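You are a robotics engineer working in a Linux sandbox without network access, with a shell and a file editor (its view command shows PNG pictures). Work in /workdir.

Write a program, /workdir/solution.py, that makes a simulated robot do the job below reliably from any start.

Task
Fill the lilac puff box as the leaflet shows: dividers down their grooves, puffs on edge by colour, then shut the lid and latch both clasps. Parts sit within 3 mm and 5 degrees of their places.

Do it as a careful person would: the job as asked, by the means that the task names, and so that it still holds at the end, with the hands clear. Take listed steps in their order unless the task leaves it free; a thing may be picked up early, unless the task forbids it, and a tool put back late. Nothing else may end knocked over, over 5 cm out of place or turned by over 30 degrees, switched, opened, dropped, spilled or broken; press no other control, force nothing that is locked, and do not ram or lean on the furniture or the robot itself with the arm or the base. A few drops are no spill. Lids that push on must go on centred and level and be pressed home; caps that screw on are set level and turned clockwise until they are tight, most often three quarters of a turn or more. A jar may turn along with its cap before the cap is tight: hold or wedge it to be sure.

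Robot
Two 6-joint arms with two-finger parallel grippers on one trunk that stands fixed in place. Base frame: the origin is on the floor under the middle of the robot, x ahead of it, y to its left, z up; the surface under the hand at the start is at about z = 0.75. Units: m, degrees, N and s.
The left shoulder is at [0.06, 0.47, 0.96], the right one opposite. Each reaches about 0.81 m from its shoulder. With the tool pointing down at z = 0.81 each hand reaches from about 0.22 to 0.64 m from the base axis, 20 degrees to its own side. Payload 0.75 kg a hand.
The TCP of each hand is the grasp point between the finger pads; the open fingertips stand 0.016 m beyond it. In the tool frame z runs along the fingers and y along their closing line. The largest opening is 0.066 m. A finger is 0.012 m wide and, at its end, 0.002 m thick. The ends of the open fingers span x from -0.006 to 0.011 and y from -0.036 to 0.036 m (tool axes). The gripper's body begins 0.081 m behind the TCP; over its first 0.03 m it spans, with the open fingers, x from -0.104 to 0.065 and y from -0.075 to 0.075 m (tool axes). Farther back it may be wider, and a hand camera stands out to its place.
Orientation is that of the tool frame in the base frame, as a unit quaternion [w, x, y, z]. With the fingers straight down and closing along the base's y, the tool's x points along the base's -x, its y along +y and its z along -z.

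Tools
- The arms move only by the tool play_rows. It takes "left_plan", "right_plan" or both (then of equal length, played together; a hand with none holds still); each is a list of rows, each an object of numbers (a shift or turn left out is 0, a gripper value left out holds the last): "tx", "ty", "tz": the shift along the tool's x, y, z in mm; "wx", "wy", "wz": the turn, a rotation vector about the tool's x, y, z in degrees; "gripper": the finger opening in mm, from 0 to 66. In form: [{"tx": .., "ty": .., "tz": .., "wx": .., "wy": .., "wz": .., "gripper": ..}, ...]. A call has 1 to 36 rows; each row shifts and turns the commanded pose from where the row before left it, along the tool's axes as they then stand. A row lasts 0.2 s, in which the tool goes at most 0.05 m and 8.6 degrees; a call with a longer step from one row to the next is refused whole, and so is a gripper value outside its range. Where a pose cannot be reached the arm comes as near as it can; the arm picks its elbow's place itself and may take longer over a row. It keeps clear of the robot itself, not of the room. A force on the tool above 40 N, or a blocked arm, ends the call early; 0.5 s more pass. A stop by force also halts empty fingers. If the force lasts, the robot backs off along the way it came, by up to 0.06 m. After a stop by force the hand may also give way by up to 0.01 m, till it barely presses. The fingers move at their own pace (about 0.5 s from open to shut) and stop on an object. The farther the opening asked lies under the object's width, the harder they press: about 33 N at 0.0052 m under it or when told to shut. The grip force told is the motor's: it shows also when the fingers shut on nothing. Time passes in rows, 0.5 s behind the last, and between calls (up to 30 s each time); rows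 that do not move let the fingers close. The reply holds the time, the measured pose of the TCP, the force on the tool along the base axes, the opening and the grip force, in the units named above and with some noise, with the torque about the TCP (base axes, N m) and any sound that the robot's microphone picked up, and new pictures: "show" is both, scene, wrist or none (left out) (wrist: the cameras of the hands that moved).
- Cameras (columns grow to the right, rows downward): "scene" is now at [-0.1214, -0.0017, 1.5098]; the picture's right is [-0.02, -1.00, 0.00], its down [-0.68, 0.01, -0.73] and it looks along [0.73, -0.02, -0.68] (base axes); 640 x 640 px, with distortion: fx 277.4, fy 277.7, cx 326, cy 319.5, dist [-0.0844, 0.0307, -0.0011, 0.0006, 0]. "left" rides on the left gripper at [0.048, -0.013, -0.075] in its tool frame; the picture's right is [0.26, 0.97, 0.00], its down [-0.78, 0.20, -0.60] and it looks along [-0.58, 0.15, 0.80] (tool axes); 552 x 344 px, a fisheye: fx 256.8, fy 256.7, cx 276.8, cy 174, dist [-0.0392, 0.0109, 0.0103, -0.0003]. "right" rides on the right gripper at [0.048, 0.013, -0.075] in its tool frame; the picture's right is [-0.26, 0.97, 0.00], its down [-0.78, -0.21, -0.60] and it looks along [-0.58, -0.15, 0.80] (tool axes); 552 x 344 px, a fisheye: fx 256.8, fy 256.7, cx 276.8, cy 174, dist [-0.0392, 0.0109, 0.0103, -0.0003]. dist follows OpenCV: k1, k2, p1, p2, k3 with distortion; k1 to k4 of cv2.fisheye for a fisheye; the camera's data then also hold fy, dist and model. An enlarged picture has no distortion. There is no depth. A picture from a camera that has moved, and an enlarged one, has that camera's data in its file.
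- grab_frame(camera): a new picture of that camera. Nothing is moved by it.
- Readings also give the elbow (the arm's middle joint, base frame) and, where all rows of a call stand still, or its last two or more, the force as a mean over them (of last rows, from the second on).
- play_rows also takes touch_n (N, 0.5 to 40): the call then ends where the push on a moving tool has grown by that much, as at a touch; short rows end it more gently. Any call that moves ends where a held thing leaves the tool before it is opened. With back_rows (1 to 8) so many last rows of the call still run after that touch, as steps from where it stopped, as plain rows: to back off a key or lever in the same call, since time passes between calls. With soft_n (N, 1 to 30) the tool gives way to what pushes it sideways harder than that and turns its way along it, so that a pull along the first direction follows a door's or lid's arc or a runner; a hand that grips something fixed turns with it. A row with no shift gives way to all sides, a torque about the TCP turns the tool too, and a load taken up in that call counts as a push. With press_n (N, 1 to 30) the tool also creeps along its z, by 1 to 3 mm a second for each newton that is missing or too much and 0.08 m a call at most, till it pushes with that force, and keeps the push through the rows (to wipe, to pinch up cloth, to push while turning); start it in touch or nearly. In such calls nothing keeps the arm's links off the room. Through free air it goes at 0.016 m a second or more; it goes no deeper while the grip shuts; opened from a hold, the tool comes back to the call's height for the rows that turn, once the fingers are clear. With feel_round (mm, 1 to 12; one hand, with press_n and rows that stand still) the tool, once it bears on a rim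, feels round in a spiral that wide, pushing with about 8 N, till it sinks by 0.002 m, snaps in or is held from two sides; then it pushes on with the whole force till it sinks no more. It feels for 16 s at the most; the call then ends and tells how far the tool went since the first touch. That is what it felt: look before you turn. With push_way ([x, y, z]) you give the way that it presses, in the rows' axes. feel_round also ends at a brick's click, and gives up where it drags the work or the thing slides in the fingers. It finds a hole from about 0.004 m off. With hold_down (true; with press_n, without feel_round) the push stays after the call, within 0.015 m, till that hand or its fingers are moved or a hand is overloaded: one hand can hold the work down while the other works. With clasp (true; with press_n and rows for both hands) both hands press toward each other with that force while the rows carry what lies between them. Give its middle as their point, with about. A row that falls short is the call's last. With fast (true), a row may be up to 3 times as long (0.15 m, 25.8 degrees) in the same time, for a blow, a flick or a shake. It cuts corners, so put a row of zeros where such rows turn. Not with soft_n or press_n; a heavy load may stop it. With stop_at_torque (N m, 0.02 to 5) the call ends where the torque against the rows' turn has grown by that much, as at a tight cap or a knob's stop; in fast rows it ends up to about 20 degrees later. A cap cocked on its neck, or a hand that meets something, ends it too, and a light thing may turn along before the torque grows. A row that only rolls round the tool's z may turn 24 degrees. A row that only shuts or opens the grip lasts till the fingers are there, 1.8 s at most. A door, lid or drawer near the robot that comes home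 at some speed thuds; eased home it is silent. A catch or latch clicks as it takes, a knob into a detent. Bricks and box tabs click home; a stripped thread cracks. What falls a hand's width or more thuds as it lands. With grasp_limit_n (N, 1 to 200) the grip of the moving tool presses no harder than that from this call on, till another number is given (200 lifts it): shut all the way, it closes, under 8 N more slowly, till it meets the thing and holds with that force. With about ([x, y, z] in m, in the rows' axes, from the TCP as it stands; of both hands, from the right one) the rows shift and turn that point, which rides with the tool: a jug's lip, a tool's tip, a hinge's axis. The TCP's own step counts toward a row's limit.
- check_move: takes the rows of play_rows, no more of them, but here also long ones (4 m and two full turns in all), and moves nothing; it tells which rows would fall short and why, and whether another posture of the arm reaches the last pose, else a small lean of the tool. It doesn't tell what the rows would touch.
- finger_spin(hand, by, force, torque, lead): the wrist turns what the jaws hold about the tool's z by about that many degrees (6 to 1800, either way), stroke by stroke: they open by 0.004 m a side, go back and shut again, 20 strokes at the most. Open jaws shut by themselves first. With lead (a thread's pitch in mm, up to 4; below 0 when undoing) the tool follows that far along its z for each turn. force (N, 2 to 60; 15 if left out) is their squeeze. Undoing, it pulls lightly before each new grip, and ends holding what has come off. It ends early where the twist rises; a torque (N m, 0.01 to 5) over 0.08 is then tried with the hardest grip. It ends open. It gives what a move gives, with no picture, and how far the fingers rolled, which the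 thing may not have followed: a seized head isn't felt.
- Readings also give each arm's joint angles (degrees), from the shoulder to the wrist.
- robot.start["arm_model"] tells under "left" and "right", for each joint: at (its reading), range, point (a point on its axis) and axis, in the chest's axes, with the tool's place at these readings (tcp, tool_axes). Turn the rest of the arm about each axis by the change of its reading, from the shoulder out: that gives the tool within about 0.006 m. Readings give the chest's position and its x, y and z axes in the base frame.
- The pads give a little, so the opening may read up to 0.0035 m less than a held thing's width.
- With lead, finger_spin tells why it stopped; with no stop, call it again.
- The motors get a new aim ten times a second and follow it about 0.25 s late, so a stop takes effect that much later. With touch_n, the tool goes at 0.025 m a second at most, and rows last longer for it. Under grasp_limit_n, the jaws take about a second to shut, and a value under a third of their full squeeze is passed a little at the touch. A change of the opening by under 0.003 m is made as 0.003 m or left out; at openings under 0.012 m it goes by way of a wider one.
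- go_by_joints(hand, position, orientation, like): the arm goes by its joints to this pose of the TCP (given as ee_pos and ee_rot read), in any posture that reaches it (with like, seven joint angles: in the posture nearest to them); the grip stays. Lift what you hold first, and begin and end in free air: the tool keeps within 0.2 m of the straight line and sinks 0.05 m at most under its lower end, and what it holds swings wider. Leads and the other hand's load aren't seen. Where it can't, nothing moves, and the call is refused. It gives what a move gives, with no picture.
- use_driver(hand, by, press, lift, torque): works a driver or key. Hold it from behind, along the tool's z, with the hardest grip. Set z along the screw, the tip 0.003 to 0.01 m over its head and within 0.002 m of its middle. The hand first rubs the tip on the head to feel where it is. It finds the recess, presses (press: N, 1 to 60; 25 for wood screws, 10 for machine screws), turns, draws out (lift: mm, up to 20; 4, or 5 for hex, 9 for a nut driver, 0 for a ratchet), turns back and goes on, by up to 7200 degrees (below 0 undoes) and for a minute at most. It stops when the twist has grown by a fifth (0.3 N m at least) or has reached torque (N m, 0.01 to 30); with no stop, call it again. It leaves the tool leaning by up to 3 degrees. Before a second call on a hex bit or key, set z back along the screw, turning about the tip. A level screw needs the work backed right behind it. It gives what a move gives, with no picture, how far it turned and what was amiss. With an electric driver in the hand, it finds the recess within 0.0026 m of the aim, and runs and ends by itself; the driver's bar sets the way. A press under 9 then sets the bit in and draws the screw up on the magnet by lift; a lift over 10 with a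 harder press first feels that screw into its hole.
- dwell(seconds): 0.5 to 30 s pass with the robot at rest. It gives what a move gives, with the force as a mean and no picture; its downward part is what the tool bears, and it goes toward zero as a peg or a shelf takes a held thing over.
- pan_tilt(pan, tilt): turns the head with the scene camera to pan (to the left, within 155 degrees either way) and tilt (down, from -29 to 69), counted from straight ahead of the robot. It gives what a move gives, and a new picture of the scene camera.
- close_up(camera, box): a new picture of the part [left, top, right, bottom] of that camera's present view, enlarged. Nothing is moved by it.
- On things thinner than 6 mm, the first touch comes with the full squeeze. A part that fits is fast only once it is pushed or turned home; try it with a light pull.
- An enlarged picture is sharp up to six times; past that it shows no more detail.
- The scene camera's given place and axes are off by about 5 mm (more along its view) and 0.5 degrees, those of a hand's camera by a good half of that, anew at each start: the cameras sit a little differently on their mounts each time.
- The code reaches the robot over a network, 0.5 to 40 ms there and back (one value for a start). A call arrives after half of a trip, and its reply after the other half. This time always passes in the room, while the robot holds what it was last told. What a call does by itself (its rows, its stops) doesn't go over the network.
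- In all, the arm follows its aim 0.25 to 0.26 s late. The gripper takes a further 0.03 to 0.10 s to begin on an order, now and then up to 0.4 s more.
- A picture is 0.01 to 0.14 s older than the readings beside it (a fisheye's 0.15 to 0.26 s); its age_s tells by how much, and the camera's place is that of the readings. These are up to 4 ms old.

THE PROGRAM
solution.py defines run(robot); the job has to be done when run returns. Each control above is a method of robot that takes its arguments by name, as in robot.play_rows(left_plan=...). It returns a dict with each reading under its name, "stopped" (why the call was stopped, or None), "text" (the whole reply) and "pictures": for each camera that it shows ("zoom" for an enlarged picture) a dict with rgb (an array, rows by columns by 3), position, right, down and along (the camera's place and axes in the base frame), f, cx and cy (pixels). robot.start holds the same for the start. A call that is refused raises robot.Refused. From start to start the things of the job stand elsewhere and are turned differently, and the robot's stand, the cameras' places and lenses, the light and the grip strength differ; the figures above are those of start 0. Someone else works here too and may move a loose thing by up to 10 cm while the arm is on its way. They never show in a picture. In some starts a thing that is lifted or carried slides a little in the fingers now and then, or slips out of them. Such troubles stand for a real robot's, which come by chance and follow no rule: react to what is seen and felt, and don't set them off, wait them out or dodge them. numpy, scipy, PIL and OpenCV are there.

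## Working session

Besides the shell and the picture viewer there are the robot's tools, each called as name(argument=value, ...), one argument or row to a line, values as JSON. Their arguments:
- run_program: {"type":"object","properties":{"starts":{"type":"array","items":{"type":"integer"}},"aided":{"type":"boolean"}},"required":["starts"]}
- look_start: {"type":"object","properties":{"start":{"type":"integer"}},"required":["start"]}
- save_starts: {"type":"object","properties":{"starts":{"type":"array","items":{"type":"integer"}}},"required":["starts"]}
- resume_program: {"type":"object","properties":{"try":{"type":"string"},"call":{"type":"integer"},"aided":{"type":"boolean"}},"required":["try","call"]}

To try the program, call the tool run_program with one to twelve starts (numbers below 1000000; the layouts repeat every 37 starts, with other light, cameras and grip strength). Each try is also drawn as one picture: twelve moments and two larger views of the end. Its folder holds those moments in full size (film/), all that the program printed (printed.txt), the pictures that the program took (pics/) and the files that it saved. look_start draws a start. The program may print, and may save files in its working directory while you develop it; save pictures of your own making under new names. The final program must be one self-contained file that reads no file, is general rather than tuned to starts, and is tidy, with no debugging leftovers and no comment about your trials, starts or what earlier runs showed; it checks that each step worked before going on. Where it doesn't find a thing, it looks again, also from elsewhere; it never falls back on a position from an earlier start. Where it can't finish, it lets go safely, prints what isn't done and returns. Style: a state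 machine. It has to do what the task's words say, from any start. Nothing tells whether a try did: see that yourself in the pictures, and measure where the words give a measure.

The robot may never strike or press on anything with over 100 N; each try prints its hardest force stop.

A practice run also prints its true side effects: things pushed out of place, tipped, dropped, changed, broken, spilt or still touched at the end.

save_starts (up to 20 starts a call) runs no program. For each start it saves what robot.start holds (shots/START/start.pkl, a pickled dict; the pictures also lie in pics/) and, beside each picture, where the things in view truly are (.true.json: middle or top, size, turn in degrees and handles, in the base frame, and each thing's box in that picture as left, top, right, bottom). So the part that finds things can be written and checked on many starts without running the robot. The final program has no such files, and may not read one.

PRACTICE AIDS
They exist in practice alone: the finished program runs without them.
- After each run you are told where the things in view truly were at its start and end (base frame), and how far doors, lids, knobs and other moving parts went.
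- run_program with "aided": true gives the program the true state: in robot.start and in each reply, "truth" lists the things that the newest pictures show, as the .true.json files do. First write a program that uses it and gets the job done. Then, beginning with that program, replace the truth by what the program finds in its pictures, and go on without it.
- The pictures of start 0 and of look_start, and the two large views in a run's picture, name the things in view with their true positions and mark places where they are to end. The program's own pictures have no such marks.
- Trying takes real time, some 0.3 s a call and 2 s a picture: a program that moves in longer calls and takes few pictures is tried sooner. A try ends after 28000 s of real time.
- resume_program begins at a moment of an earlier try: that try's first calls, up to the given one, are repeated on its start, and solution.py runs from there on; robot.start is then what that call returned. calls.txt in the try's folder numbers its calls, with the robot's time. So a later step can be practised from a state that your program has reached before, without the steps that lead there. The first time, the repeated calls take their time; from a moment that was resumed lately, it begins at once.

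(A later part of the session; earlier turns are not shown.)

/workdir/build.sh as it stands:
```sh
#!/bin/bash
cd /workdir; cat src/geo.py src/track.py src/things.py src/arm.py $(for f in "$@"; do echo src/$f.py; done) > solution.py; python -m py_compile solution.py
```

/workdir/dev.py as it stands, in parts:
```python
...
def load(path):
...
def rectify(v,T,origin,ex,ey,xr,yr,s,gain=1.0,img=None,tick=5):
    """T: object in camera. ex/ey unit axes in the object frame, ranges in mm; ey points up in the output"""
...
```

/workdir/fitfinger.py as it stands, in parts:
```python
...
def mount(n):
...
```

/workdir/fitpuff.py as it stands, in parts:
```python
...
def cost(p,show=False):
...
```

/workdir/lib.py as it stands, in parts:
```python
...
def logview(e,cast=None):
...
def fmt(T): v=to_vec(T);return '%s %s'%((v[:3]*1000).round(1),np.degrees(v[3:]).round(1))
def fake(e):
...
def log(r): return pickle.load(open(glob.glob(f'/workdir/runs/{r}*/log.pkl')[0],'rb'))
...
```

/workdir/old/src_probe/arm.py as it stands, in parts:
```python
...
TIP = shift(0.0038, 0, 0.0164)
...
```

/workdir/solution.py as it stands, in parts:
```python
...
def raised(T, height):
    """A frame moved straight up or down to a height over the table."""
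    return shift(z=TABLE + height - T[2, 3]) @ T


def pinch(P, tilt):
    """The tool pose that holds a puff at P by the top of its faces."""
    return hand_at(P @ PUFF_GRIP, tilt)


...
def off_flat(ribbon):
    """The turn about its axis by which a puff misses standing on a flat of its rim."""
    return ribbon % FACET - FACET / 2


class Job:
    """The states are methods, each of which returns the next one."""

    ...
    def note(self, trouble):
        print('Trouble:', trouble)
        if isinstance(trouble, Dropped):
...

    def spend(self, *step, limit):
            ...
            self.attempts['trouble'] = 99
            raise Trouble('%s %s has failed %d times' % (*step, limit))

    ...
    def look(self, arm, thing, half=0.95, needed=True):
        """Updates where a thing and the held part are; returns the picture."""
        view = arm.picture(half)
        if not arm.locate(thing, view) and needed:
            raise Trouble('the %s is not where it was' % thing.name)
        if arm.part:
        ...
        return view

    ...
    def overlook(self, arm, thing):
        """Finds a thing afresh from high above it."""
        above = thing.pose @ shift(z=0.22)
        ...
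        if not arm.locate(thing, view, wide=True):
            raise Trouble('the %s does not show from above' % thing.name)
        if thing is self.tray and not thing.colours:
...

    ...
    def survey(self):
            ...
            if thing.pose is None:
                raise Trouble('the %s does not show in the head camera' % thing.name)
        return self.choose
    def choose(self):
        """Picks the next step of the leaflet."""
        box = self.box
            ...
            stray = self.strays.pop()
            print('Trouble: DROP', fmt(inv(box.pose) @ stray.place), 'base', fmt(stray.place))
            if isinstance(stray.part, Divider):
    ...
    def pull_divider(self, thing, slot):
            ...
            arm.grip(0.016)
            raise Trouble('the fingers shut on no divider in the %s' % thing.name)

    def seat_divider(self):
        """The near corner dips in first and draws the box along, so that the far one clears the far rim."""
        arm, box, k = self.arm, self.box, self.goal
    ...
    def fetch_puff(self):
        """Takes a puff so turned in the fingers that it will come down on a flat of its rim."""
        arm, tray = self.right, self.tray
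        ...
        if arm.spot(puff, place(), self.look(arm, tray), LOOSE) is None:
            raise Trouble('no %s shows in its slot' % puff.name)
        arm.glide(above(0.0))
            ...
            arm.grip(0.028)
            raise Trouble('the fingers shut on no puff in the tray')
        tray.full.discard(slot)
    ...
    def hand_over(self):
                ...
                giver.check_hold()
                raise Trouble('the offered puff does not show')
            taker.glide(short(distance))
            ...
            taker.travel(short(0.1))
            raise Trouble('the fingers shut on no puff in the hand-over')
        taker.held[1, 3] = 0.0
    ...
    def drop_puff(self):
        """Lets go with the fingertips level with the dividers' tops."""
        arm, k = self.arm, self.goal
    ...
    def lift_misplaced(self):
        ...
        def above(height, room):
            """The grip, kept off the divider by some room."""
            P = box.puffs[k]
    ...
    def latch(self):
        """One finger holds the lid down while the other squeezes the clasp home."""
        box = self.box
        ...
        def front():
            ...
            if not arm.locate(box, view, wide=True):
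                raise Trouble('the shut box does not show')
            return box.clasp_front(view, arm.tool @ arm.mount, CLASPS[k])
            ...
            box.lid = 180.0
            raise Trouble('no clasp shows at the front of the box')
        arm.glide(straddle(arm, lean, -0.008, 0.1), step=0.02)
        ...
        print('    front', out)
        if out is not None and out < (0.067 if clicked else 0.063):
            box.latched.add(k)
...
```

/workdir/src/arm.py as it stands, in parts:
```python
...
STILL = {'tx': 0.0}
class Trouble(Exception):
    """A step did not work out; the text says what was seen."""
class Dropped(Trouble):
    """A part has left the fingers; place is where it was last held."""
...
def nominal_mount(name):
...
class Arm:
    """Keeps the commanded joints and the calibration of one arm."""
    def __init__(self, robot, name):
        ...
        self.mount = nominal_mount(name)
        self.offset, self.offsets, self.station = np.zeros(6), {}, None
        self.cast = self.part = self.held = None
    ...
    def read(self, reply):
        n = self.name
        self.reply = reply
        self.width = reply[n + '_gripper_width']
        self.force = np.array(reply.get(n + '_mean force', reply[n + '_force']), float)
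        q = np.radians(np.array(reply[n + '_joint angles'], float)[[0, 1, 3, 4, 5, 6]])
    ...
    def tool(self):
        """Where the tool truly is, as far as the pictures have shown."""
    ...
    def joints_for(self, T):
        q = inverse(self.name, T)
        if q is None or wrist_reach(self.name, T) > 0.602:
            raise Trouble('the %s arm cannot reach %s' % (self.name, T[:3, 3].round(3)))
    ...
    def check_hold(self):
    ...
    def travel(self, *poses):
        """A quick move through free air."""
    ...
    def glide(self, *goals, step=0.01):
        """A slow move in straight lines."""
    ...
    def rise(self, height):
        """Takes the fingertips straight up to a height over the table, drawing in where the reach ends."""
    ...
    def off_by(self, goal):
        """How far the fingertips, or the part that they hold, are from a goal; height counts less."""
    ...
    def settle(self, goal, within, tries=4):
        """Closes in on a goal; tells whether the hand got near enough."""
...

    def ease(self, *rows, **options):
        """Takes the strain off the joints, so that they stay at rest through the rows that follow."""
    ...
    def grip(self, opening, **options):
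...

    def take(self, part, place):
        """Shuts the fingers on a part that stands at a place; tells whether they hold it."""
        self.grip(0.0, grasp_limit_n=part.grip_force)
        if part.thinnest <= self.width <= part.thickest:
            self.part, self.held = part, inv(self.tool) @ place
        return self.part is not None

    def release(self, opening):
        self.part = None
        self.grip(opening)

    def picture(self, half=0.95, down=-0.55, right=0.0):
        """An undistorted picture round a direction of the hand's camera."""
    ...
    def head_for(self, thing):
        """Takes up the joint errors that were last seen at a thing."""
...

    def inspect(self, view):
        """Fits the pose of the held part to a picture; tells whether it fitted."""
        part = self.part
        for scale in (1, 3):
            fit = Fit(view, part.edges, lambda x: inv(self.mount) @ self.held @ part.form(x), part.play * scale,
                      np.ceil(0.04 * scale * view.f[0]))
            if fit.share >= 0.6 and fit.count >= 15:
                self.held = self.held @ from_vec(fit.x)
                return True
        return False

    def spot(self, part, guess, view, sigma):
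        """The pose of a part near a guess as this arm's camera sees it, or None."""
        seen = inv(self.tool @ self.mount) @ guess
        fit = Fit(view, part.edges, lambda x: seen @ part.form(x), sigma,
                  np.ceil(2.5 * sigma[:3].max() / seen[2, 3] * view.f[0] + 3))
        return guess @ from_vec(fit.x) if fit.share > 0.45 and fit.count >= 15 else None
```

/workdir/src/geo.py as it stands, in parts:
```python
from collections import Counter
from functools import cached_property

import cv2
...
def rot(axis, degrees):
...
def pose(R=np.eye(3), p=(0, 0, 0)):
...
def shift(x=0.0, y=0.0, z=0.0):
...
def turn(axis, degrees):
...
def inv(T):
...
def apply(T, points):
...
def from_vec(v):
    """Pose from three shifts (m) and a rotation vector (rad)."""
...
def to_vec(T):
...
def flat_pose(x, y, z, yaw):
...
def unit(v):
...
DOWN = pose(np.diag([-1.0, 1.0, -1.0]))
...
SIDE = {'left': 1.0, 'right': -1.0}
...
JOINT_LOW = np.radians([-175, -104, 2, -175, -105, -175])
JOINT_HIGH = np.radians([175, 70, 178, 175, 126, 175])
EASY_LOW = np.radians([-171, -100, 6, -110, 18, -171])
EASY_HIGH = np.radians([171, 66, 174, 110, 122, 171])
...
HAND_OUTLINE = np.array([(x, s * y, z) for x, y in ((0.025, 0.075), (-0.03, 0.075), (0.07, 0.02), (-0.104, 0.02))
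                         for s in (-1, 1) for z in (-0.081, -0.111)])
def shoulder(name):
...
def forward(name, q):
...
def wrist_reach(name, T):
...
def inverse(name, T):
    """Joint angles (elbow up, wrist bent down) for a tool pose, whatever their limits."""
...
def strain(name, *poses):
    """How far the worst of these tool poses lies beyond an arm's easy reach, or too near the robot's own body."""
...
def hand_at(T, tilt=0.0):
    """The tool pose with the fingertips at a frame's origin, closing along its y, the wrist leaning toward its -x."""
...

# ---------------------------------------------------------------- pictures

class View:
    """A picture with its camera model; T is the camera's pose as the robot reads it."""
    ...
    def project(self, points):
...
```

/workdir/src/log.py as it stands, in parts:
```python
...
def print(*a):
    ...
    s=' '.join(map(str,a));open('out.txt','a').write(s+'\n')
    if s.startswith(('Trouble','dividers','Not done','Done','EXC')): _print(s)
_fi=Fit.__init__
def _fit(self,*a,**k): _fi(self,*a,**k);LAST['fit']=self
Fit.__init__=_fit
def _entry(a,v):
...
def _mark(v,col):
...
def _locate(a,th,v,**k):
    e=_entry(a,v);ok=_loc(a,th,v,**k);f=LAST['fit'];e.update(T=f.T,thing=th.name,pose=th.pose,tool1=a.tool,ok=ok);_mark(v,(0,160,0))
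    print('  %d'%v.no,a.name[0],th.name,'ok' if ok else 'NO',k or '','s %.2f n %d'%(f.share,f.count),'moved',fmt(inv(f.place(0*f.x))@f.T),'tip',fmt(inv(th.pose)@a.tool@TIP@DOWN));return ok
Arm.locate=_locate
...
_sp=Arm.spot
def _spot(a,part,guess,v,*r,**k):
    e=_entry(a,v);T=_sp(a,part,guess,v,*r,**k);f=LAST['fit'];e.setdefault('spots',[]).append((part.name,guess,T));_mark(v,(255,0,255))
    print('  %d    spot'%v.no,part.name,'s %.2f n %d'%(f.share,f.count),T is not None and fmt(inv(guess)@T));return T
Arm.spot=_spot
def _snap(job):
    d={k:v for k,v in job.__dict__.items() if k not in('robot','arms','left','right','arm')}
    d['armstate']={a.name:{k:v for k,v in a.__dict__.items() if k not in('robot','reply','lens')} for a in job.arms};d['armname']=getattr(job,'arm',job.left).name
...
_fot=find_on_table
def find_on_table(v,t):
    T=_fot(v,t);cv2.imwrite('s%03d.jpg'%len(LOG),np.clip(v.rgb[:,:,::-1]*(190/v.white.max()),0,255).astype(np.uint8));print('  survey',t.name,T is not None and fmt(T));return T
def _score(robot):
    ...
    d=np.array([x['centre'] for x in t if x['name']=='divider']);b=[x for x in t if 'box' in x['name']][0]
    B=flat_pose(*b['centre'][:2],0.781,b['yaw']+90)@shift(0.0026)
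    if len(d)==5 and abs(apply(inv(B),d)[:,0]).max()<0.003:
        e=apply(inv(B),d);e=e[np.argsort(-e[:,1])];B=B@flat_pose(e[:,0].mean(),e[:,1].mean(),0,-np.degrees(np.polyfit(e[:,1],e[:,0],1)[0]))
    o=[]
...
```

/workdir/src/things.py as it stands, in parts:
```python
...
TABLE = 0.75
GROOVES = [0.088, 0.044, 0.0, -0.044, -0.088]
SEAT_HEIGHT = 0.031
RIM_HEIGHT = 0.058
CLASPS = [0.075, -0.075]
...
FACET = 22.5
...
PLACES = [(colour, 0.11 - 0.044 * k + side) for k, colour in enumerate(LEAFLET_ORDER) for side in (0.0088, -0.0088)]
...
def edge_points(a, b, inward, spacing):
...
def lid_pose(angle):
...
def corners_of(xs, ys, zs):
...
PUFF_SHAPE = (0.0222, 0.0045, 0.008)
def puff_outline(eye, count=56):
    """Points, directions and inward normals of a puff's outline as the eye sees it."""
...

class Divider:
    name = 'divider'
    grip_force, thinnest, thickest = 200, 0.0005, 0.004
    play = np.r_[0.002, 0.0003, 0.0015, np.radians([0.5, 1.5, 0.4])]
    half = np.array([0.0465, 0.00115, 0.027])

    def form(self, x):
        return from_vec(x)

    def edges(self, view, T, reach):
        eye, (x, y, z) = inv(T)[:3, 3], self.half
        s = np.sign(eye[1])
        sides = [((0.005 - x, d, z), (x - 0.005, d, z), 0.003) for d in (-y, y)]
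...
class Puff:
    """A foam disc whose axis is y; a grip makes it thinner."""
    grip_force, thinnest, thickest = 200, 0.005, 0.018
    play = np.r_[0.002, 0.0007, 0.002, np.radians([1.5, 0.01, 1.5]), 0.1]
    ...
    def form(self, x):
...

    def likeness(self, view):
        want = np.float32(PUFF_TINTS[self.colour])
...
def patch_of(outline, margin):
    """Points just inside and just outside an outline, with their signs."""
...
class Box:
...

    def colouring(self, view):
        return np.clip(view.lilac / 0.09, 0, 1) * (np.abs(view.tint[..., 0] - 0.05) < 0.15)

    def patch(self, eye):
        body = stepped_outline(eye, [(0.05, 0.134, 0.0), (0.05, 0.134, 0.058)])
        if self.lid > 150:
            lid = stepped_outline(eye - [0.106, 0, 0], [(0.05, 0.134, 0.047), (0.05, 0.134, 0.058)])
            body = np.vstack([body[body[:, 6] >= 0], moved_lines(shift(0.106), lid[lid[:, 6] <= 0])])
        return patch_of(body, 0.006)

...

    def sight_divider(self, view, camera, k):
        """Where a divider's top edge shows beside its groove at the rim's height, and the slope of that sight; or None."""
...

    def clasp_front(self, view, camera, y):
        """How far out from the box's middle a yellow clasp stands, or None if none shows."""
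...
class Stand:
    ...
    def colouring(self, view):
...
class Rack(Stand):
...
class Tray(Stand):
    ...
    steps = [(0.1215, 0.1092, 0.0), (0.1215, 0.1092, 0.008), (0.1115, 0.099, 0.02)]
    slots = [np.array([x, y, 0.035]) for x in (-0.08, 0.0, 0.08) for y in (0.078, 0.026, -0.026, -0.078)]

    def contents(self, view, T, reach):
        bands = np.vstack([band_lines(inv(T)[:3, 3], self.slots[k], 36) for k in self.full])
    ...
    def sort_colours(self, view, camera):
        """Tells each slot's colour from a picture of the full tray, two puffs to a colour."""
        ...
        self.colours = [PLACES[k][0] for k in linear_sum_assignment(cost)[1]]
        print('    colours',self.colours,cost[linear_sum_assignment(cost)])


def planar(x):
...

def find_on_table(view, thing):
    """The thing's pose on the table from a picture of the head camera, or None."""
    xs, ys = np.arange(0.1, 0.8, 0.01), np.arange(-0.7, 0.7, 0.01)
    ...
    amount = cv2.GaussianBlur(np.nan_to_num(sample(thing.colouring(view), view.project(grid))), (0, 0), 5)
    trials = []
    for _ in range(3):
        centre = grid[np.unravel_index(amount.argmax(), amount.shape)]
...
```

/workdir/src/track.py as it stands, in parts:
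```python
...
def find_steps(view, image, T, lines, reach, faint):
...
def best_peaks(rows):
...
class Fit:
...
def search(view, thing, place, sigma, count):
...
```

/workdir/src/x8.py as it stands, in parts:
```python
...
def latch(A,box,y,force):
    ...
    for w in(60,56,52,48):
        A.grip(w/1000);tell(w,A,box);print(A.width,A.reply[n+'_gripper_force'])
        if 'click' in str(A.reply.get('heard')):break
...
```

```bash
cd /workdir && python - <<'E'
def sub(f,a,b,n=1):
    s=open(f).read();assert s.count(a)>=1,(f,a);open(f,'w').write(s.replace(a,b) if n==0 else s.replace(a,b,n))
def cut(f,a,b,new):
    s=open(f).read();i=s.index(a);j=s.index(b,i) if b else len(s);open(f,'w').write(s[:i]+new+s[j:])
t='src/things.py'
cut(t,'class Divider:','    def edges(self, view, T, reach):\n        eye, (x, y, z)','''class Divider:
    """A plate that the hand's camera sees almost edge on: its first picture, taken at a known depth, tells how
    it lies between the pads, and later ones how it has slid in their plane."""
    name = 'divider'
    thinnest, thickest, squash = 0.0005, 0.004, 0.95
    play = np.r_[0.002, 0.0005, 0.00002, np.radians([0.7, 0.7, 0.5]), 0.15]
    later_play = np.r_[0.002, 0.00002, 0.002, np.radians([0.02, 2, 0.02]), 0.1]
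    half = np.array([0.0465, 0.00115, 0.027])

''')
cut(t,'''    grip_force, thinnest, thickest = 200, 0.005''','    def likeness','''    thinnest, thickest = 0.005, 0.018
    play = later_play = np.r_[0.002, 0.0007, 0.002, np.radians([1.5, 0.01, 1.5]), 0.1]

    def __init__(self, colour):
        self.colour, self.name, self.squash = colour, colour + ' puff', 0.97

''')
sub(t,'''    def edges(self, view, T, reach):
        eye = np.linalg.inv(T)[:3, 3]
        outline =''','''    def colouring(self, view):
        return np.clip(self.likeness(view), 0, 1)

    def patch(self, eye):
        return patch_of(puff_outline(eye), 0.0015)

    def edges(self, view, T, reach):
        eye = np.linalg.inv(T)[:3, 3]
        outline =''')
sub(t,'''class Divider:''','''def form(part, x):
    """A part's small move by six numbers, and the change of its thickness by a seventh."""
    return from_vec(x) @ np.diag([1, part.squash + x[6], 1, 1])


class Divider:''')
cut(t,'    def sight_divider','    def clasp_front','''    def divider_offset(self, view, camera, k):
        """How far from its seat a divider's top edge shows to a camera that stands beside it, or None."""
        T = inv(camera) @ self.pose
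        eye = inv(T)[:3, 3]
        y = GROOVES[k] + np.sign(GROOVES[k] - eye[1]) * Divider.half[1]
        top = edge_points((-0.04, y, RIM_HEIGHT), (0.04, y, RIM_HEIGHT), (0, eye[1] - y, 0), 0.003)
        reach = np.ceil(0.004 * view.f[0] / np.linalg.norm(top[:, :3].mean(0) - eye))
        found = best_peaks(find_steps(view, view.shade, T, top, reach, 0.04))
        rays = view.rays(found[found[:, 7] > 0, 3:5]) @ T[:3, :3]
        offsets = eye[1] + rays[:, 1] * (RIM_HEIGHT - eye[2]) / rays[:, 2] - y
        return float(np.percentile(np.abs(offsets), 70)) if len(offsets) >= 8 else None

''')
sub(t,"        print('    colours',self.colours,cost[linear_sum_assignment(cost)])\n","")
sub(t,'''    slots = [np.array([x, y, 0.035]) for x in (-0.08, 0.0, 0.08) for y in (0.078, 0.026, -0.026, -0.078)]
''','''    slots = [np.array([x, y, 0.035]) for x in (-0.08, 0.0, 0.08) for y in (0.078, 0.026, -0.026, -0.078)]
    colours = None
''')
sub(t,'''def find_on_table(view, thing):
    """The thing's pose on the table from a picture of the head camera, or None."""''','''def find_on_table(view, thing, others):
    """The thing's pose on the table, away from others, from a picture of the head camera; or None."""''')
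sub(t,'''    trials = []
    for _ in range(3):''','''    for other in others:
        amount[np.linalg.norm(grid - other.pose[:3, 3], axis=2) < 0.15] = 0
    if thing.pose is not None:
        amount[np.linalg.norm(grid - thing.pose[:3, 3], axis=2) > 0.18] = 0
    trials = []
    for _ in range(3 if thing.pose is None else 1):''')

a='src/arm.py'
sub(a,'''        if q is None or wrist_reach(self.name, T) > 0.602:''','''        if wrist_reach(self.name, T) > 0.603 or np.any(q < JOINT_LOW) or np.any(q > JOINT_HIGH):''')
cut(a,'    def take(self','    def release','''    def take(self, part, place):
        """Shuts the fingers on the faces of a part that stands at a place; tells whether they hold it."""
        self.grip(0.0, grasp_limit_n=200)
        if part.thinnest <= self.width <= part.thickest:
            held = inv(self.tool) @ place
            self.part = part
            self.held = pose(rot('y', np.degrees(np.arctan2(held[0, 2], held[2, 2]))), held[:3, 3] * [1, 0, 1])
            if isinstance(part, Puff):
                part.squash = self.width / (2 * PUFF_SHAPE[2])
        return self.part is not None

''')
cut(a,'    def inspect(self',None,'''    def inspect(self, view):
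        """Fits the pose of the held part to a picture; tells whether it fitted."""
        part = self.part
        pads = pose(p=inv(self.held)[:3, 3] * [1, 0, 1]) @ shift(z=-0.009)
        for scale, share in ((1, 0.6), (3.5, 0.66)):
            fit = Fit(view, part.edges, lambda x: inv(self.mount) @ self.held @ pads @ form(part, x) @ inv(pads),
                      part.play * scale, np.ceil(0.04 * scale * view.f[0]))
            if fit.share >= share and fit.count >= 15:
                self.held = self.held @ pads @ from_vec(fit.x) @ inv(pads)
                part.play = part.later_play
                return True
        return False

    def spot(self, part, guesses, view, sigma, wide=False):
        """The pose of a part that fits a picture best, sought near some guesses; or None."""
        best, most = None, 0.45
        for guess in guesses:
            seen = inv(self.tool @ self.mount) @ guess
            if wide:
                seen = seen @ from_vec(search(view, part, lambda x: seen @ from_vec(x), 4 * sigma[:6], 2000)[0])
            fit = Fit(view, part.edges, lambda x: seen @ form(part, x), sigma,
                      np.ceil(2.5 * sigma[:3].max() / max(seen[2, 3], 0.05) * view.f[0] + 3))
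            if fit.share > most and fit.count >= 15:
                best, most = self.tool @ self.mount @ seen @ from_vec(fit.x), fit.share
        return best
''')
E
cat > t31.py <<'E'
from lib import *
import sys,time
# hand-over search test and divider offset test
R=np.random.default_rng(1)
for r in ('027_start0','027_start1','027_start3','027_start5','027_start13','026_start2','026_start6','027_start26','027_start27'):
    L=pickle.load(open(f'runs/{r}/log.pkl','rb'));o=[]
    for i,e in enumerate(L):
        if e['state']=='check_divider' and L[i-1]['state']=='check_divider' and 'T' in e:
            b=Box();b.pose=np.eye(4);y=(inv(e['pose'])@e['tool1']@TIP)[1,3]-0.05*SIDE[e['arm']];k=int(np.argmin(abs(np.array(GROOVES)-y)))
            d=b.divider_offset(logview(e),inv(e['T']),k);o.append('None' if d is None else '%.1f'%(d*1000))
    print(r,'div',*o);o=[]
    for i,e in enumerate(L):
        if e['state']=='hand_over' and e['arm']=='left' and L[i-1]['arm']=='right' and 'spots' in e:
            name,guess,T=e['spots'][0];a=fake(e);v=logview(e);p=Puff(name.split()[0]);p.squash=0.58
            S=np.r_[0.003,0.003,0.003,np.radians([3,0.01,3]),0.05]
            ref=a.spot(p,[guess],v,S,wide=True)
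            if ref is None: o.append(name+' NONE');continue
            ok=0
            for _ in range(6):
                g=ref@from_vec(np.r_[R.normal(size=3)*0.011,R.normal(size=3)*[0.08,0,0.08]]);F=a.spot(p,[g],v,S,wide=True)
                ok+=F is not None and np.linalg.norm((F-ref)[:3,3])<0.004
            o.append('%s %s %d'%(name[:3],fmt(inv(guess)@ref),ok))
    print('   ','\n    '.join(o))
E
time python t31.py
```

```text
027_start0 div 1.2 0.8 1.0 0.7 0.7
    bro [-6.5  8.5  1.5] [14.1 -0.1  3.1] 5
    bro [-8.5  3.   0.6] [ 0.7 -0.1  0.7] 6
    pur [-9.9 -4.7  4. ] [-1.3  0.  -0. ] 6
    pur [-5.1  7.5 -0.2] [14.1  0.1  6. ] 6
    pin [-4.   3.5  0.3] [0.5 0.1 1.6] 6
    pin [-2.1 11.3 -2.2] [14.5  0.2  6.1] 6
027_start1 div 0.7 1.4 2.7 1.3 1.1 0.9
    bro [6.8 2.9 2.5] [ 2.4 -0.1  1.9] 6
    bro [3.7 7.7 1.2] [ 1.3 -0.   3.3] 5
    pur [5.7 1.8 3.8] [ 0.5 -0.1  2.2] 6
    pur [2.3 4.2 2.2] [ 1.5 -0.1  3.6] 6
    pin [2.7 1.3 3.8] [1.6 0.  1. ] 6
    pin [1.2 4.  3.1] [-0.1 -0.1  2.7] 6
    yel [-2.3  0.1  5. ] [ 0.9 -0.1  2.1] 6
    yel [-2.6 -1.7  5. ] [ 1.6 -0.1  1.8] 6
027_start3 div 1.0 1.5 0.9 1.4 0.4
    bro [-0.6  4.5  0.7] [ 1.8 -0.1  2.6] 6
    bro [-3.3  6.1 -2.2] [10.9 -0.1  6. ] 6
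    pur [-3.3 -1.3  0.6] [-1.3 -0.2  3. ] 6
    pur [-6.   2.8  1.5] [-1.2 -0.1  4.2] 6
    pin [-3.9  4.9  1.8] [ 0.6 -0.1  3.3] 6
    pin [-1.2  9.2  1.8] [-0.3 -0.2  3.1] 5
    yel [-5.4  3.8  1.9] [-0.5 -0.4  4.4] 6
027_start5 div 1.5 1.2 1.0 1.1 0.5
    bro [-18.2  10.6  -0.8] [ 2.4  0.1 -0.7] 6
    bro [-18.3  11.5  -0.2] [ 2.6 -0.1 -0.5] 6
    bro [-17.7  10.9  -0.8] [2.4 0.  0. ] 6
    bro [-22.7   5.3  -2.3] [ 0.1 -0.1  0.8] 6
    bro [-21.2   5.7  -1.6] [ 0.1 -0.   1.4] 6
    pur [-18.    2.5  -0.7] [11.7  0.  -0. ] 6
    pur [-21.1   4.4  -1.2] [11.7 -0.   2.8] 6
    pin [-22.9   1.1  -0.8] [-0.2  0.1 -0.8] 6
    pin [-25.9   7.8   0.9] [22.7 -0.3  1.5] 6
    pin [-26.4   6.4   1.1] [-0.1 -0.1  1.4] 6
    pink puff NONE
    pin [-26.4   6.4   1.2] [-0.4 -0.1  1.5] 6
    pin [-26.9   5.9   1.3] [-0.7 -0.1  2.2] 6
    pin [-26.6   6.2   1.3] [-0.3 -0.   1.9] 6
    pin [-26.5   6.6   1.3] [-0.5 -0.1  2. ] 6
027_start13 div 1.2 1.2 0.5 0.7 0.3
    bro [-1.8  7.9 -5.1] [13.   0.1  4. ] 6
    bro [-1.5  1.9 -6.7] [-2.1 -0.1  3.4] 6
    pur [-1.1 -4.2 -3.9] [-1.6 -0.   1.6] 6
026_start2 div
    bro [ 7.1 18.6  3. ] [ 1.7 -0.1  1.8] 5
    bro [ 5.8 19.6  5.3] [14.1  0.1  3.8] 6
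    bro [-2.  13.6  0.6] [ 0.2 -0.3  3.9] 3
    pur [-1.2  7.6  3.2] [-0.5 -0.1  1.2] 6
    pur [-1.8  4.4  1.2] [ 0.6  0.  -0.4] 6
    pin [ 0.7 10.4  1.4] [ 0.7 -0.1  1.9] 6
    pin [-3.2 13.7  3.6] [18.   0.   6.7] 6
    yel [-1.1 15.2  2.7] [ 0.3 -0.2  1.9] 6
    yel [-2.8 13.9  1.2] [ 0.9 -0.  -0.3] 5
026_start6 div
    bro [ 1.4 11.6  0.9] [ 0.7 -0.1  2.7] 6
027_start26 div 1.0 0.9 0.6 0.8 1.2 0.9 0.8
    bro [ 3.2  9.5 -3.7] [ 2.4 -0.   5.1] 6
027_start27 div 1.6 1.9 1.5
    
real	0m41.222s
user	1m19.378s
sys	0m0.241s
```

```bash
cd /workdir && cat > t32.py <<'E'
from lib import *
ims=[]
for r in ('027_start0','027_start1','027_start3','027_start27'):
    L=pickle.load(open(f'runs/{r}/log.pkl','rb'));o=[]
    for i,e in enumerate(L):
        if e['state']=='check_divider' and L[i-1]['state']=='check_divider' and 'T' in e:
            y=(inv(e['pose'])@e['tool1']@TIP)[1,3]-0.05*SIDE[e['arm']];k=int(np.argmin(abs(np.array(GROOVES)-y)))
            ims.append(rectify(logview(e),e['T'],(0,GROOVES[k]*1000,58),(0,-1,0),(1,0,0),(-8,8),(-52,52),5,gain=1.6))
            ims[-1][:,40,:]=(0,0,255)
cv2.imwrite('v/a.png',np.hstack(ims))
E
python t32.py
```

```text
(no output)
```

View /workdir/v/a.png

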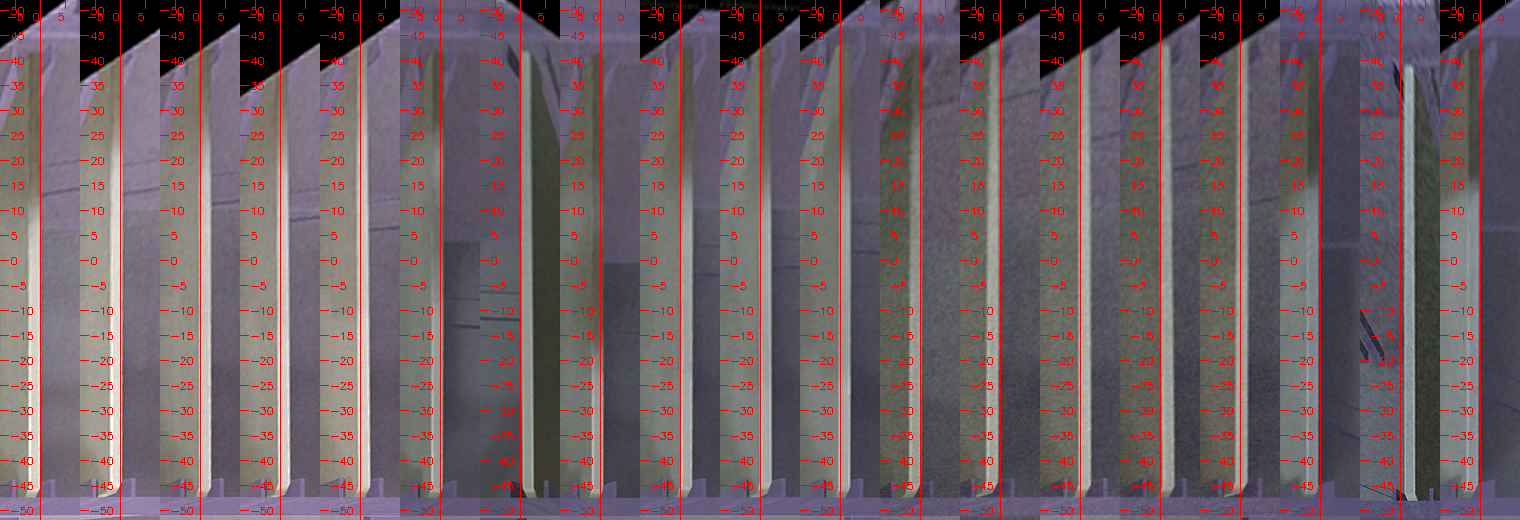

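```bash
cd /workdir && python - <<'E'
def sub(f,a,b,n=1):
    s=open(f).read();assert s.count(a)>=1,(f,a);open(f,'w').write(s.replace(a,b) if n==0 else s.replace(a,b,n))
sub('src/things.py','find_steps(view, view.shade, T, top, reach, 0.04))\n        rays','find_steps(view, -view.lilac, T, top, reach, 0.02))\n        rays')
sub('src/things.py','np.percentile(np.abs(offsets), 70)','np.percentile(np.abs(offsets), 60)')
sub('src/arm.py','def spot(self, part, guesses, view, sigma, wide=False):','def spot(self, part, guesses, view, sigma, wide=None):')
sub('src/arm.py','''sought near some guesses; or None."""''','''sought near some guesses, or as wide round them; or None."""''')
sub('src/arm.py','''            if wide:
                seen = seen @ from_vec(search(view, part, lambda x: seen @ from_vec(x), 4 * sigma[:6], 2000)[0])''','''            if wide is not None:
                seen = seen @ from_vec(search(view, part, lambda x: seen @ from_vec(x), wide, 2000)[0])''')
sub('src/arm.py','''    def ease(self, *rows''','''    def ease(self, *rows''')
E
cat > src/job.py <<'E'

# ---------------------------------------------------------------- the job

CRUISE = 0.125
TILTS = range(0, 45, 4)
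DIVIDER_GRIP = 0.009
PUFF_GRIP = 0.018
TRAY_RIBBON = -95.0
MEETING_TILTS = (78, -25)
LOOSE = np.r_[0.003, 0.003, 0.002, np.radians([2, 0.01, 3]), 0.05]
SEATED = np.r_[0.004, 0.002, 0.0004, np.radians([2, 0.01, 2]), 0.05]
OFFERED = np.r_[0.014, 0.012, 0.008, np.radians([1.5, 0.01, 4])]
SEEN_NEARER = 0.0008
PUFF_TOLERANCE = 0.002


class Stuck(Exception):
    """A step has failed too often to go on."""


def raised(T, height):
    """A frame moved straight up or down to a height over the table."""
    return shift(z=TABLE + height - T[2, 3]) @ T


def pinch(P, tilt):
    """The tool pose that holds a puff at P by the top of its faces."""
    return hand_at(P @ shift(z=PUFF_GRIP), tilt)


def effort(arm, tilt, *frames, liked=5):
    """How awkward it is for an arm to work at and above frames with its wrist tilted toward the robot."""
    poses = [hand_at(raised(T, height), tilt) for T in frames for height in (0.04, CRUISE)]
    return ((tilt - liked) / 8) ** 2 + 1000 * strain(arm.name, *poses)


def easiest(arms, *frames):
    """The arm and the tilt that serve some frames best."""
    return min(product(arms, TILTS), key=lambda way: effort(*way, *frames))


def off_flat(ribbon):
    """The turn about its axis by which a puff misses standing on a flat of its rim."""
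    return ribbon % FACET - FACET / 2


class Job:
    """The states are methods, each of which returns the next one."""

    def __init__(self, robot):
        self.robot = robot
        self.arms = self.left, self.right = Arm(robot, 'left'), Arm(robot, 'right')
        self.box, self.rack, self.tray = Box(), Rack(), Tray()
        self.arm, self.goal = self.left, None
        self.strays = []
        self.attempts = Counter()

    def run(self):
        state = self.begin
        while state:
            try:
                state = state()
            except Stuck as stuck:
                print('Giving up:', stuck)
                state = self.finish
            except (Trouble, self.robot.Refused) as trouble:
                state = self.note(trouble)

    def note(self, trouble):
        print('Trouble:', trouble)
        if isinstance(trouble, Dropped):
            self.strays.append(trouble)
        self.attempts['trouble'] += 1
        if self.attempts['trouble'] > 14:
            return self.finish
        return self.choose if isinstance(trouble, Dropped) else self.survey

    def spend(self, step, limit):
        """Counts an attempt at a step."""
        self.attempts[step] += 1
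        if self.attempts[step] > limit:
            raise Stuck('%s has failed %d times' % (step, limit))
        return self.attempts[step]

    # ------------------------------------------------------------ getting about and looking

    def other(self, arm):
        return self.left if arm is self.right else self.right

    def park(self, arm, far=False):
        rest = shift(0.25, 0.55 * SIDE[arm.name], 1.02) if far else shift(0.3, 0.4 * SIDE[arm.name], 1.0)
        if arm.tool[1, 3] * SIDE[arm.name] < abs(rest[1, 3]) - 0.03 or arm.tool[2, 3] < 0.95:
            arm.rise(CRUISE)
            arm.travel(rest @ DOWN)

    def use(self, arm):
        """Makes an arm the working one and takes the other out of its way."""
        self.arm = arm
        self.park(self.other(arm))
        return arm

    def look(self, thing, half=0.95, needed=True):
        """Updates where a thing and the held part are; returns the picture."""
        view = self.arm.picture(half)
        if not self.arm.locate(thing, view) and needed:
            raise Trouble('the %s is not where it was' % thing.name)
        if self.arm.part:
            self.arm.inspect(view)
        return view

    def approach(self, thing, goal):
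        """Brings the hand over a thing, to the tool pose goal(), and looks."""
        arm = self.arm
        arm.rise(CRUISE)
        arm.head_for(thing)
        if thing.name in arm.offsets:
            arm.travel(goal())
            with suppress(Trouble):
                return self.look(thing)
        self.overlook(thing)
        arm.travel(goal())
        return self.look(thing)

    def overlook(self, thing):
        """Finds a thing afresh from high above it."""
        arm, above = self.arm, thing.pose @ shift(z=0.22)
        inward = unit((shoulder(arm.name) - above[:3, 3]) * [1, 1, 0])
        poses = [hand_at(pose(p=d * inward) @ above, tilt) for d in np.arange(0, 0.2, 0.01) for tilt in (10, 0)]
        arm.rise(CRUISE)
        arm.travel(min(poses, key=lambda T: strain(arm.name, T)))
        view = arm.picture(1.0, -0.3)
        if not arm.locate(thing, view, wide=True):
            raise Trouble('the %s does not show from above' % thing.name)
        if thing is self.tray and not thing.colours:
            thing.sort_colours(view, arm.tool @ arm.mount)

    # ------------------------------------------------------------ states: beginning, choosing and ending

    def begin(self):
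        for arm in self.arms:
            if not arm.calibrate(arm.lens):
                arm.calibrate(View(self.robot.grab_frame(camera=arm.name)['pictures'][arm.name]))
        return self.survey

    def survey(self):
        """Finds the things on the table with the head camera; after a trouble, from another angle each time."""
        for arm in self.arms:
            self.park(arm, far=True)
        pan, tilt = [(0, 52), (8, 47), (-8, 56)][self.attempts['trouble'] % 3]
        scene = View(self.robot.pan_tilt(pan=pan, tilt=tilt)['pictures']['scene'])
        uv = np.clip(scene.project(corners_of((0.2, 0.75), (-0.55, 0.62), (0.78,))), 0, scene.w - 1)
        reply = self.robot.close_up(camera='scene', box=[int(k) for k in (*uv.min(0), *uv.max(0))])
        self.scene, things = View(reply['pictures']['zoom']), [self.tray, self.box, self.rack]
        for n, thing in enumerate(things):
            found = find_on_table(self.scene, thing, things[:n])
            if found is not None and (thing.pose is None or np.linalg.norm((found - thing.pose)[:2, 3]) > 0.02):
                thing.pose = found
                for arm in self.arms:
                    arm.offsets.pop(thing.name, None)
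            if thing.pose is None:
                raise Trouble('the %s does not show in the head camera' % thing.name)
        return self.choose

    def choose(self):
        """Picks the next step of the leaflet."""
        box = self.box
        for arm in self.arms:
            if arm.part:
                self.arm = arm
                return self.seat_divider if isinstance(arm.part, Divider) else self.carry_puff
        if self.strays:
            return self.find_stray
        if len(box.dividers) < len(GROOVES):
            return self.fetch_divider
        if any(T is None for T in box.puffs.values()):
            return self.check_puffs
        if self.misplaced():
            return self.lift_misplaced
        if len(box.puffs) < len(PLACES):
            return self.fetch_puff
        if box.lid:
            return self.shut_lid
        return self.latch if len(box.latched) < len(CLASPS) else self.finish

    def finish(self):
        """Puts back what a hand still holds, takes the hands clear and tells what is left."""
        for arm in self.arms:
            with suppress(Trouble, self.robot.Refused):
                if arm.part:
                    self.put_back(self.use(arm))
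            with suppress(Trouble, self.robot.Refused):
                self.park(arm)
        box = self.box
        seated = [T for T in box.puffs.values() if T is not None and np.linalg.norm(T[:2, 3]) < 0.003]
        left = {'dividers to set in': len(GROOVES) - len(box.dividers), 'puffs to set in place': len(PLACES) - len(seated),
                'lid to shut': int(box.lid > 0), 'clasps to latch': len(CLASPS) - len(box.latched)}
        undone = ', '.join('%d %s' % (count, what) for what, count in left.items() if count)
        print('Not done: ' + undone if undone else 'Done: the box is filled, shut and latched.')

    def put_back(self, arm):
        """Lays the held part down on the arm's own stand."""
        stand = self.rack if arm is self.left else self.tray
        slot = max(set(range(len(stand.slots))) - stand.full, default=0)
        goal = stand.pose @ shift(*stand.slots[slot]) @ inv(arm.held)
        arm.rise(CRUISE)
        arm.head_for(stand)
        arm.travel(shift(z=0.08) @ goal)
        arm.glide(shift(z=0.015) @ goal)
        arm.release(arm.width + 0.012)

    # ------------------------------------------------------------ states: dividers

    def groove(self, k):
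        return self.box.pose @ shift(0, GROOVES[k], SEAT_HEIGHT)

    def divider_grip(self, arm, source, k):
        """The least effort of moving a divider into a groove, with its tilt and how far off the middle it grips."""
        return min((effort(arm, tilt, source @ shift(-back), self.groove(k) @ shift(-back), liked=12) + 250 * back, tilt, back)
                   for tilt in TILTS for back in (0, 0.015))

    def fetch_divider(self):
        """Fills the grooves from the right; one that the left arm can't reach is served by way of a nearer one."""
        box, rack = self.box, self.rack
        k = max(set(range(len(GROOVES))) - box.dividers)
        waiting = min(box.dividers, default=k)
        if waiting < k:
            self.use(self.right)
            self.pull_divider(box, shift(0, GROOVES[waiting], SEAT_HEIGHT), k)
            box.dividers.discard(waiting)
            return self.seat_divider
        self.use(self.left)
        if box.name not in self.left.offsets:
            self.overlook(box)
        slot = max(rack.full)

        def cost(j):
            onward = 4 + self.divider_grip(self.right, self.groove(j), k)[0] if j < k else 0
            return self.divider_grip(self.left, rack.pose @ shift(*rack.slots[slot]), j)[0] + onward

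        self.pull_divider(rack, shift(*rack.slots[slot]), min(range(k, -1, -1), key=cost))
        rack.full.discard(slot)
        return self.seat_divider

    def pull_divider(self, thing, slot, k):
        arm, self.goal = self.arm, k
        tilt, back = self.divider_grip(arm, thing.pose @ slot, k)[1:]

        def above(height):
            return hand_at(thing.pose @ slot @ shift(-back, 0, DIVIDER_GRIP + height), tilt)

        arm.grip(0.016)
        self.approach(thing, lambda: above(0.08))
        arm.glide(above(0.032), step=0.02)
        self.look(thing)
        arm.settle(above(0.032), 0.002)
        arm.glide(above(0.0))
        arm.settle(above(0.0), 0.0012)
        if not arm.take(Divider(), thing.pose @ slot):
            arm.grip(0.016)
            raise Trouble('the fingers shut on no divider in the %s' % thing.name)

    def seat_divider(self):
        """The near corner dips in first and draws the box along, so that the far one clears the far rim."""
        arm, box, k = self.use(self.arm), self.box, self.goal
        self.spend('setting in divider %d' % k, 8)

        def corner_at(x, z, dip=0):
            corner = box.pose @ shift(x, GROOVES[k], z) @ turn('y', -dip)
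            return corner @ shift(Divider.half[0], 0, Divider.half[2]) @ inv(arm.held)

        def sunk_to(z):
            self.look(box, 0.7, needed=False)
            ends = apply(inv(box.pose) @ arm.tool @ arm.held, corners_of((-0.045, 0.045), (0,), (-Divider.half[2],)))
            log('    ends', ends.ravel() * 1000)
            return np.abs(ends[:, 1] - GROOVES[k]).max() < 0.0022 and ends[:, 2].max() < z

        self.approach(box, lambda: corner_at(-0.042, 0.082, 5))
        arm.glide(corner_at(-0.0422, 0.063, 5))
        self.look(box, 0.7)
        arm.settle(corner_at(-0.0422, 0.063, 5), 0.0009)
        arm.glide(corner_at(-0.0485, 0.0505, 5), corner_at(-0.0493, 0.044, 2.5), step=0.003)
        if sunk_to(0.053):
            arm.glide(corner_at(-0.0465, 0.035), corner_at(-0.0445, 0.008), step=0.008)
            if sunk_to(0.014):
                arm.release(0.012)
                return self.check_divider
        arm.rise(CRUISE)
        corner = apply(arm.held, -Divider.half * [1, 0, 1])
        arm.held = pose(p=0.002 * unit(arm.mount[:3, 3] - corner)) @ arm.held
        arm.part.play = Divider.play
        return self.seat_divider

    def check_divider(self):
        arm, box, k = self.arm, self.box, self.goal
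        box.dividers.add(k)
        arm.rise(0.085)
        arm.glide(pose(p=0.06 * SIDE[arm.name] * box.pose[:3, 1]) @ arm.tool, step=0.02)
        offset = box.divider_offset(self.look(box), arm.tool @ arm.mount, k)
        log('    seated', k, offset)
        if offset is None or offset > 0.003:
            box.dividers.discard(k)
            raise Dropped(Divider(), self.groove(k))
        return self.choose

    # ------------------------------------------------------------ states: puffs

    def place(self, k):
        """Where a puff shows to the hands' cameras when it stands in its place."""
        return self.box.pose @ shift(-SEEN_NEARER, PLACES[k][1], SEAT_HEIGHT)

    def placer(self, k):
        """The arm that sets a puff in; the right one spares the hand-over."""
        costs = {arm: min(effort(arm, tilt, self.place(k)) for tilt in TILTS) for arm in self.arms}
        return self.right if costs[self.right] < costs[self.left] + 3.6 else self.left

    def fetch_puff(self):
        """Takes a puff so turned in the fingers that it will come down on a flat of its rim."""
        arm, tray = self.use(self.right), self.tray
        arm.grip(0.028)
        if not tray.colours:
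            self.overlook(tray)
        free = set(range(len(PLACES))) - set(self.box.puffs)
        k = min(free)
        if k ^ 1 in free and self.placer(k ^ 1) is self.left:
            k ^= 1
        slot = min(j for j in tray.full if tray.colours[j] == PLACES[k][0])
        puff, placer = Puff(PLACES[k][0]), self.placer(k)
        direct = placer is arm
        lag = -off_flat(TRAY_RIBBON - (0 if direct else MEETING_TILTS[0] - MEETING_TILTS[1] - 3.5))

        def place():
            return tray.pose @ shift(*tray.slots[slot])

        ways = [(later + lag + n * FACET, later) for later in range(0, 45, 2) for n in (-2, -1, 0, 1)]
        tilt, later = min((way for way in ways if -10 < way[0] < 45),
                          key=lambda way: effort(arm, way[0], place()) + 2 * effort(placer, way[1], self.place(k)))
        turned = turn('y', later * direct - tilt)

        def above(P, height):
            return shift(z=height) @ pinch(P @ turned, later * direct)

        self.approach(tray, lambda: above(place(), 0.07))
        arm.glide(above(place(), 0.025), step=0.02)
        view = self.look(tray)
        seen = arm.spot(puff, [place()], view, SEATED)
        if seen is None:
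            raise Trouble('no %s shows in its slot' % puff.name)
        P = pose(place()[:3, :3], seen[:3, 3])
        arm.glide(above(P, 0.0))
        arm.settle(above(P, 0.0), 0.0015)
        if not arm.take(puff, P @ turned):
            arm.grip(0.028)
            raise Trouble('the fingers shut on no puff in the tray')
        tray.full.discard(slot)
        self.goal, puff.placer, puff.tilt = k, placer.name, later
        puff.drift = (0.0001 if direct else 0.0006, -0.0004 * SIDE[placer.name])
        return self.carry_puff

    def carry_puff(self):
        return self.seat_puff if self.arm.part.placer == self.arm.name else self.hand_over

    def hand_over(self):
        giver, taker, puff = self.arm, self.other(self.arm), self.arm.part
        side = SIDE[taker.name]
        meeting = flat_pose(0.3, 0.06 * side, 0.98, 35 * side)
        giver.rise(CRUISE)
        giver.inspect(giver.picture())
        taker.rise(CRUISE)
        taker.grip(0.03)
        taker.travel(shift(0.3, 0.25 * side, 1.04) @ DOWN)
        giver.travel(pinch(meeting @ turn('y', -MEETING_TILTS[0]), 0))
        P = pose(meeting[:3, :3], (giver.tool @ giver.held)[:3, 3]) @ turn('y', puff.tilt - MEETING_TILTS[1])

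        def short(distance):
            return pinch(P, puff.tilt) @ shift(z=-distance)

        taker.travel(short(0.1), short(0.05))
        for distance, wide in ((0.015, OFFERED), (0.0, None)):
            seen = taker.spot(puff, [P], taker.picture(), LOOSE, wide)
            if seen is None:
                taker.travel(short(0.1))
                giver.wait(0.5)
                giver.check_hold()
                raise Trouble('the offered puff does not show')
            P = seen
            taker.glide(short(distance))
        taker.settle(short(0.0), 0.0015)
        if not taker.take(puff, P):
            taker.grip(0.03)
            taker.travel(short(0.1))
            giver.wait(0.5)
            giver.check_hold()
            raise Trouble('the fingers shut on no puff in the hand-over')
        self.arm = taker
        giver.release(0.03)
        giver.travel(giver.tool @ shift(z=-0.05), shift(0.3, -0.4 * side, 1.0) @ DOWN)
        taker.inspect(taker.picture())
        return self.carry_puff

    def seat_puff(self):
        arm, puff = self.use(self.arm), self.arm.part

        def above(height):
            return self.place(self.goal) @ shift(z=height) @ inv(arm.held)

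        view = self.approach(self.box, lambda: above(0.075))
        ribbon = puff.ribbon(view, inv(arm.mount) @ arm.held)
        log('    ribbon', ribbon)
        if ribbon is not None:
            arm.held = arm.held @ turn('y', off_flat(ribbon))
            if strain(arm.name, above(0.06)) > 0.009:
                arm.held = arm.held @ turn('y', FACET)
        arm.glide(above(0.06), step=0.02)
        arm.glide(above(0.03))
        return self.drop_puff

    def drop_puff(self):
        """Lets go with the fingertips level with the dividers' tops."""
        arm, k, drift = self.arm, self.goal, self.arm.part.drift

        def goal():
            tips = apply(inv(arm.held) @ TIP, [(-0.005, 0, 0), (0.005, 0, 0)])[:, 2].min()
            drop = np.clip(RIM_HEIGHT - 0.002 - SEAT_HEIGHT - tips, 0.003, 0.013)
            return self.place(k) @ shift(-drift[0], -drift[1], drop) @ inv(arm.held)

        self.look(self.box, needed=False)
        arm.glide(goal())
        for _ in range(4):
            arm.settle(goal(), 0.0008)
            arm.ease(STILL)
            self.look(self.box, needed=False)
            if arm.off_by(goal()) < 0.0011:
                break
        log('AT', arm.name, k, fmt(inv(self.place(k)) @ arm.tool @ arm.held))
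        arm.release(0.017)
        self.box.puffs[k] = None
        arm.rise(0.09)
        arm.wait(1.5)
        self.measure_puffs(k, self.look(self.box))
        return self.choose

    def check_puffs(self):
        """Looks at a puff that may have moved."""
        k = min(k for k, T in self.box.puffs.items() if T is None)
        arm, tilt = easiest(self.arms, self.place(k))
        self.use(arm).grip(0.03)
        self.measure_puffs(k, self.approach(self.box, lambda: hand_at(raised(self.place(k), 0.1), tilt)))
        return self.choose

    def measure_puffs(self, k, view):
        """Notes how the puffs of a compartment stand to their places; one that isn't there has strayed."""
        puffs = self.box.puffs
        for j in {k, k ^ 1} & set(puffs):
            puff = Puff(PLACES[j][0])
            seen = self.arm.spot(puff, [self.place(j) @ shift(x) for x in (0, -0.011, 0.011)], view, SEATED)
            if seen is None:
                del puffs[j]
                self.strays.append(Dropped(puff, self.place(j)))
            else:
                puffs[j] = inv(self.place(j)) @ seen
            log('SEEN', self.arm.name, j, seen is not None and fmt(puffs[j]))

    def misplaced(self):
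        return [k for k, T in self.box.puffs.items() if self.attempts['puff', k] < 3
                and (np.linalg.norm(T[:2, 3]) > PUFF_TOLERANCE or T[1, 1] < np.cos(np.radians(3.8)))]

    def lift_misplaced(self):
        """Takes a puff again by its faces; it stands on a flat now, and so it will come down as it is held."""
        box, k = self.box, self.misplaced()[0]
        self.attempts['puff', k] += 1
        arm, tilt = easiest([self.placer(k)], self.place(k))
        puff, P, side = Puff(PLACES[k][0]), box.puffs[k], (-1) ** k
        log('CORRECT', k, fmt(P))

        def above(height, room):
            """The grip, kept off the divider by some room."""
            return self.place(k) @ pinch(shift(P[0, 3], side * min(side * P[1, 3], -room), height), tilt)

        self.use(arm).grip(0.0175)
        if (arm.tool @ TIP)[2, 3] > TABLE + 0.1:
            self.approach(box, lambda: above(0.07, 0))
        arm.glide(above(0.014, 0.0003))
        self.look(box, needed=False)
        arm.settle(above(0.014, 0.0003), 0.0008)
        box.puffs.update({j: None for j in (k, k ^ 1) if j in box.puffs})
        arm.glide(above(0.009, 0.0003), above(0.001, 0.0015), step=0.003)
        arm.settle(above(0.001, 0.0015), 0.0015, 2)
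        log('    down', fmt(inv(self.place(k)) @ arm.tool @ TIP @ DOWN))
        if (inv(self.place(k)) @ arm.tool @ TIP)[2, 3] > PUFF_GRIP + 0.004:
            return self.choose
        if not arm.take(puff, self.place(k) @ shift(P[0, 3])):
            arm.grip(0.0175)
            return self.choose
        del box.puffs[k]
        self.goal, puff.placer, puff.drift = k, arm.name, (0, 0)
        arm.glide(shift(z=0.012) @ arm.tool)
        return self.drop_puff

    # ------------------------------------------------------------ states: parts that have strayed

    def find_stray(self):
        stray = self.strays.pop()
        log('Trouble: DROP', fmt(inv(self.box.pose) @ stray.place), 'base', fmt(stray.place))
        self.arm.grip(0.05)
        self.arm.rise(CRUISE)
        with suppress(Trouble):
            self.look(self.box)
        if isinstance(stray.part, Divider):
            self.box.dividers.add(self.goal)
        else:
            k = min((k for k in range(12) if PLACES[k][0] == stray.part.colour and k not in self.box.puffs), key=lambda k: abs(k - self.goal))
            self.box.puffs[k] = np.eye(4)
        return self.choose

    # ------------------------------------------------------------ states: lid and clasps

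    def lid_sweep(self, arm, tilt, first, last):
        """Tool poses that go down beside the open lid's end, under it, and with it over its top."""
        side = SIDE[arm.name]
        angles = np.array([165, 150, 130, 110, 90, 75, 60, 45, 30])
        clear = np.interp(angles, (30, 60, 130), (0.01, 0.014, 0.018))
        points = [(0.12, 0.165, 0.12), (0.12, 0.16, 0.06), (0.12, 0.155, 0.03), (0.12, 0.117, 0.03)]
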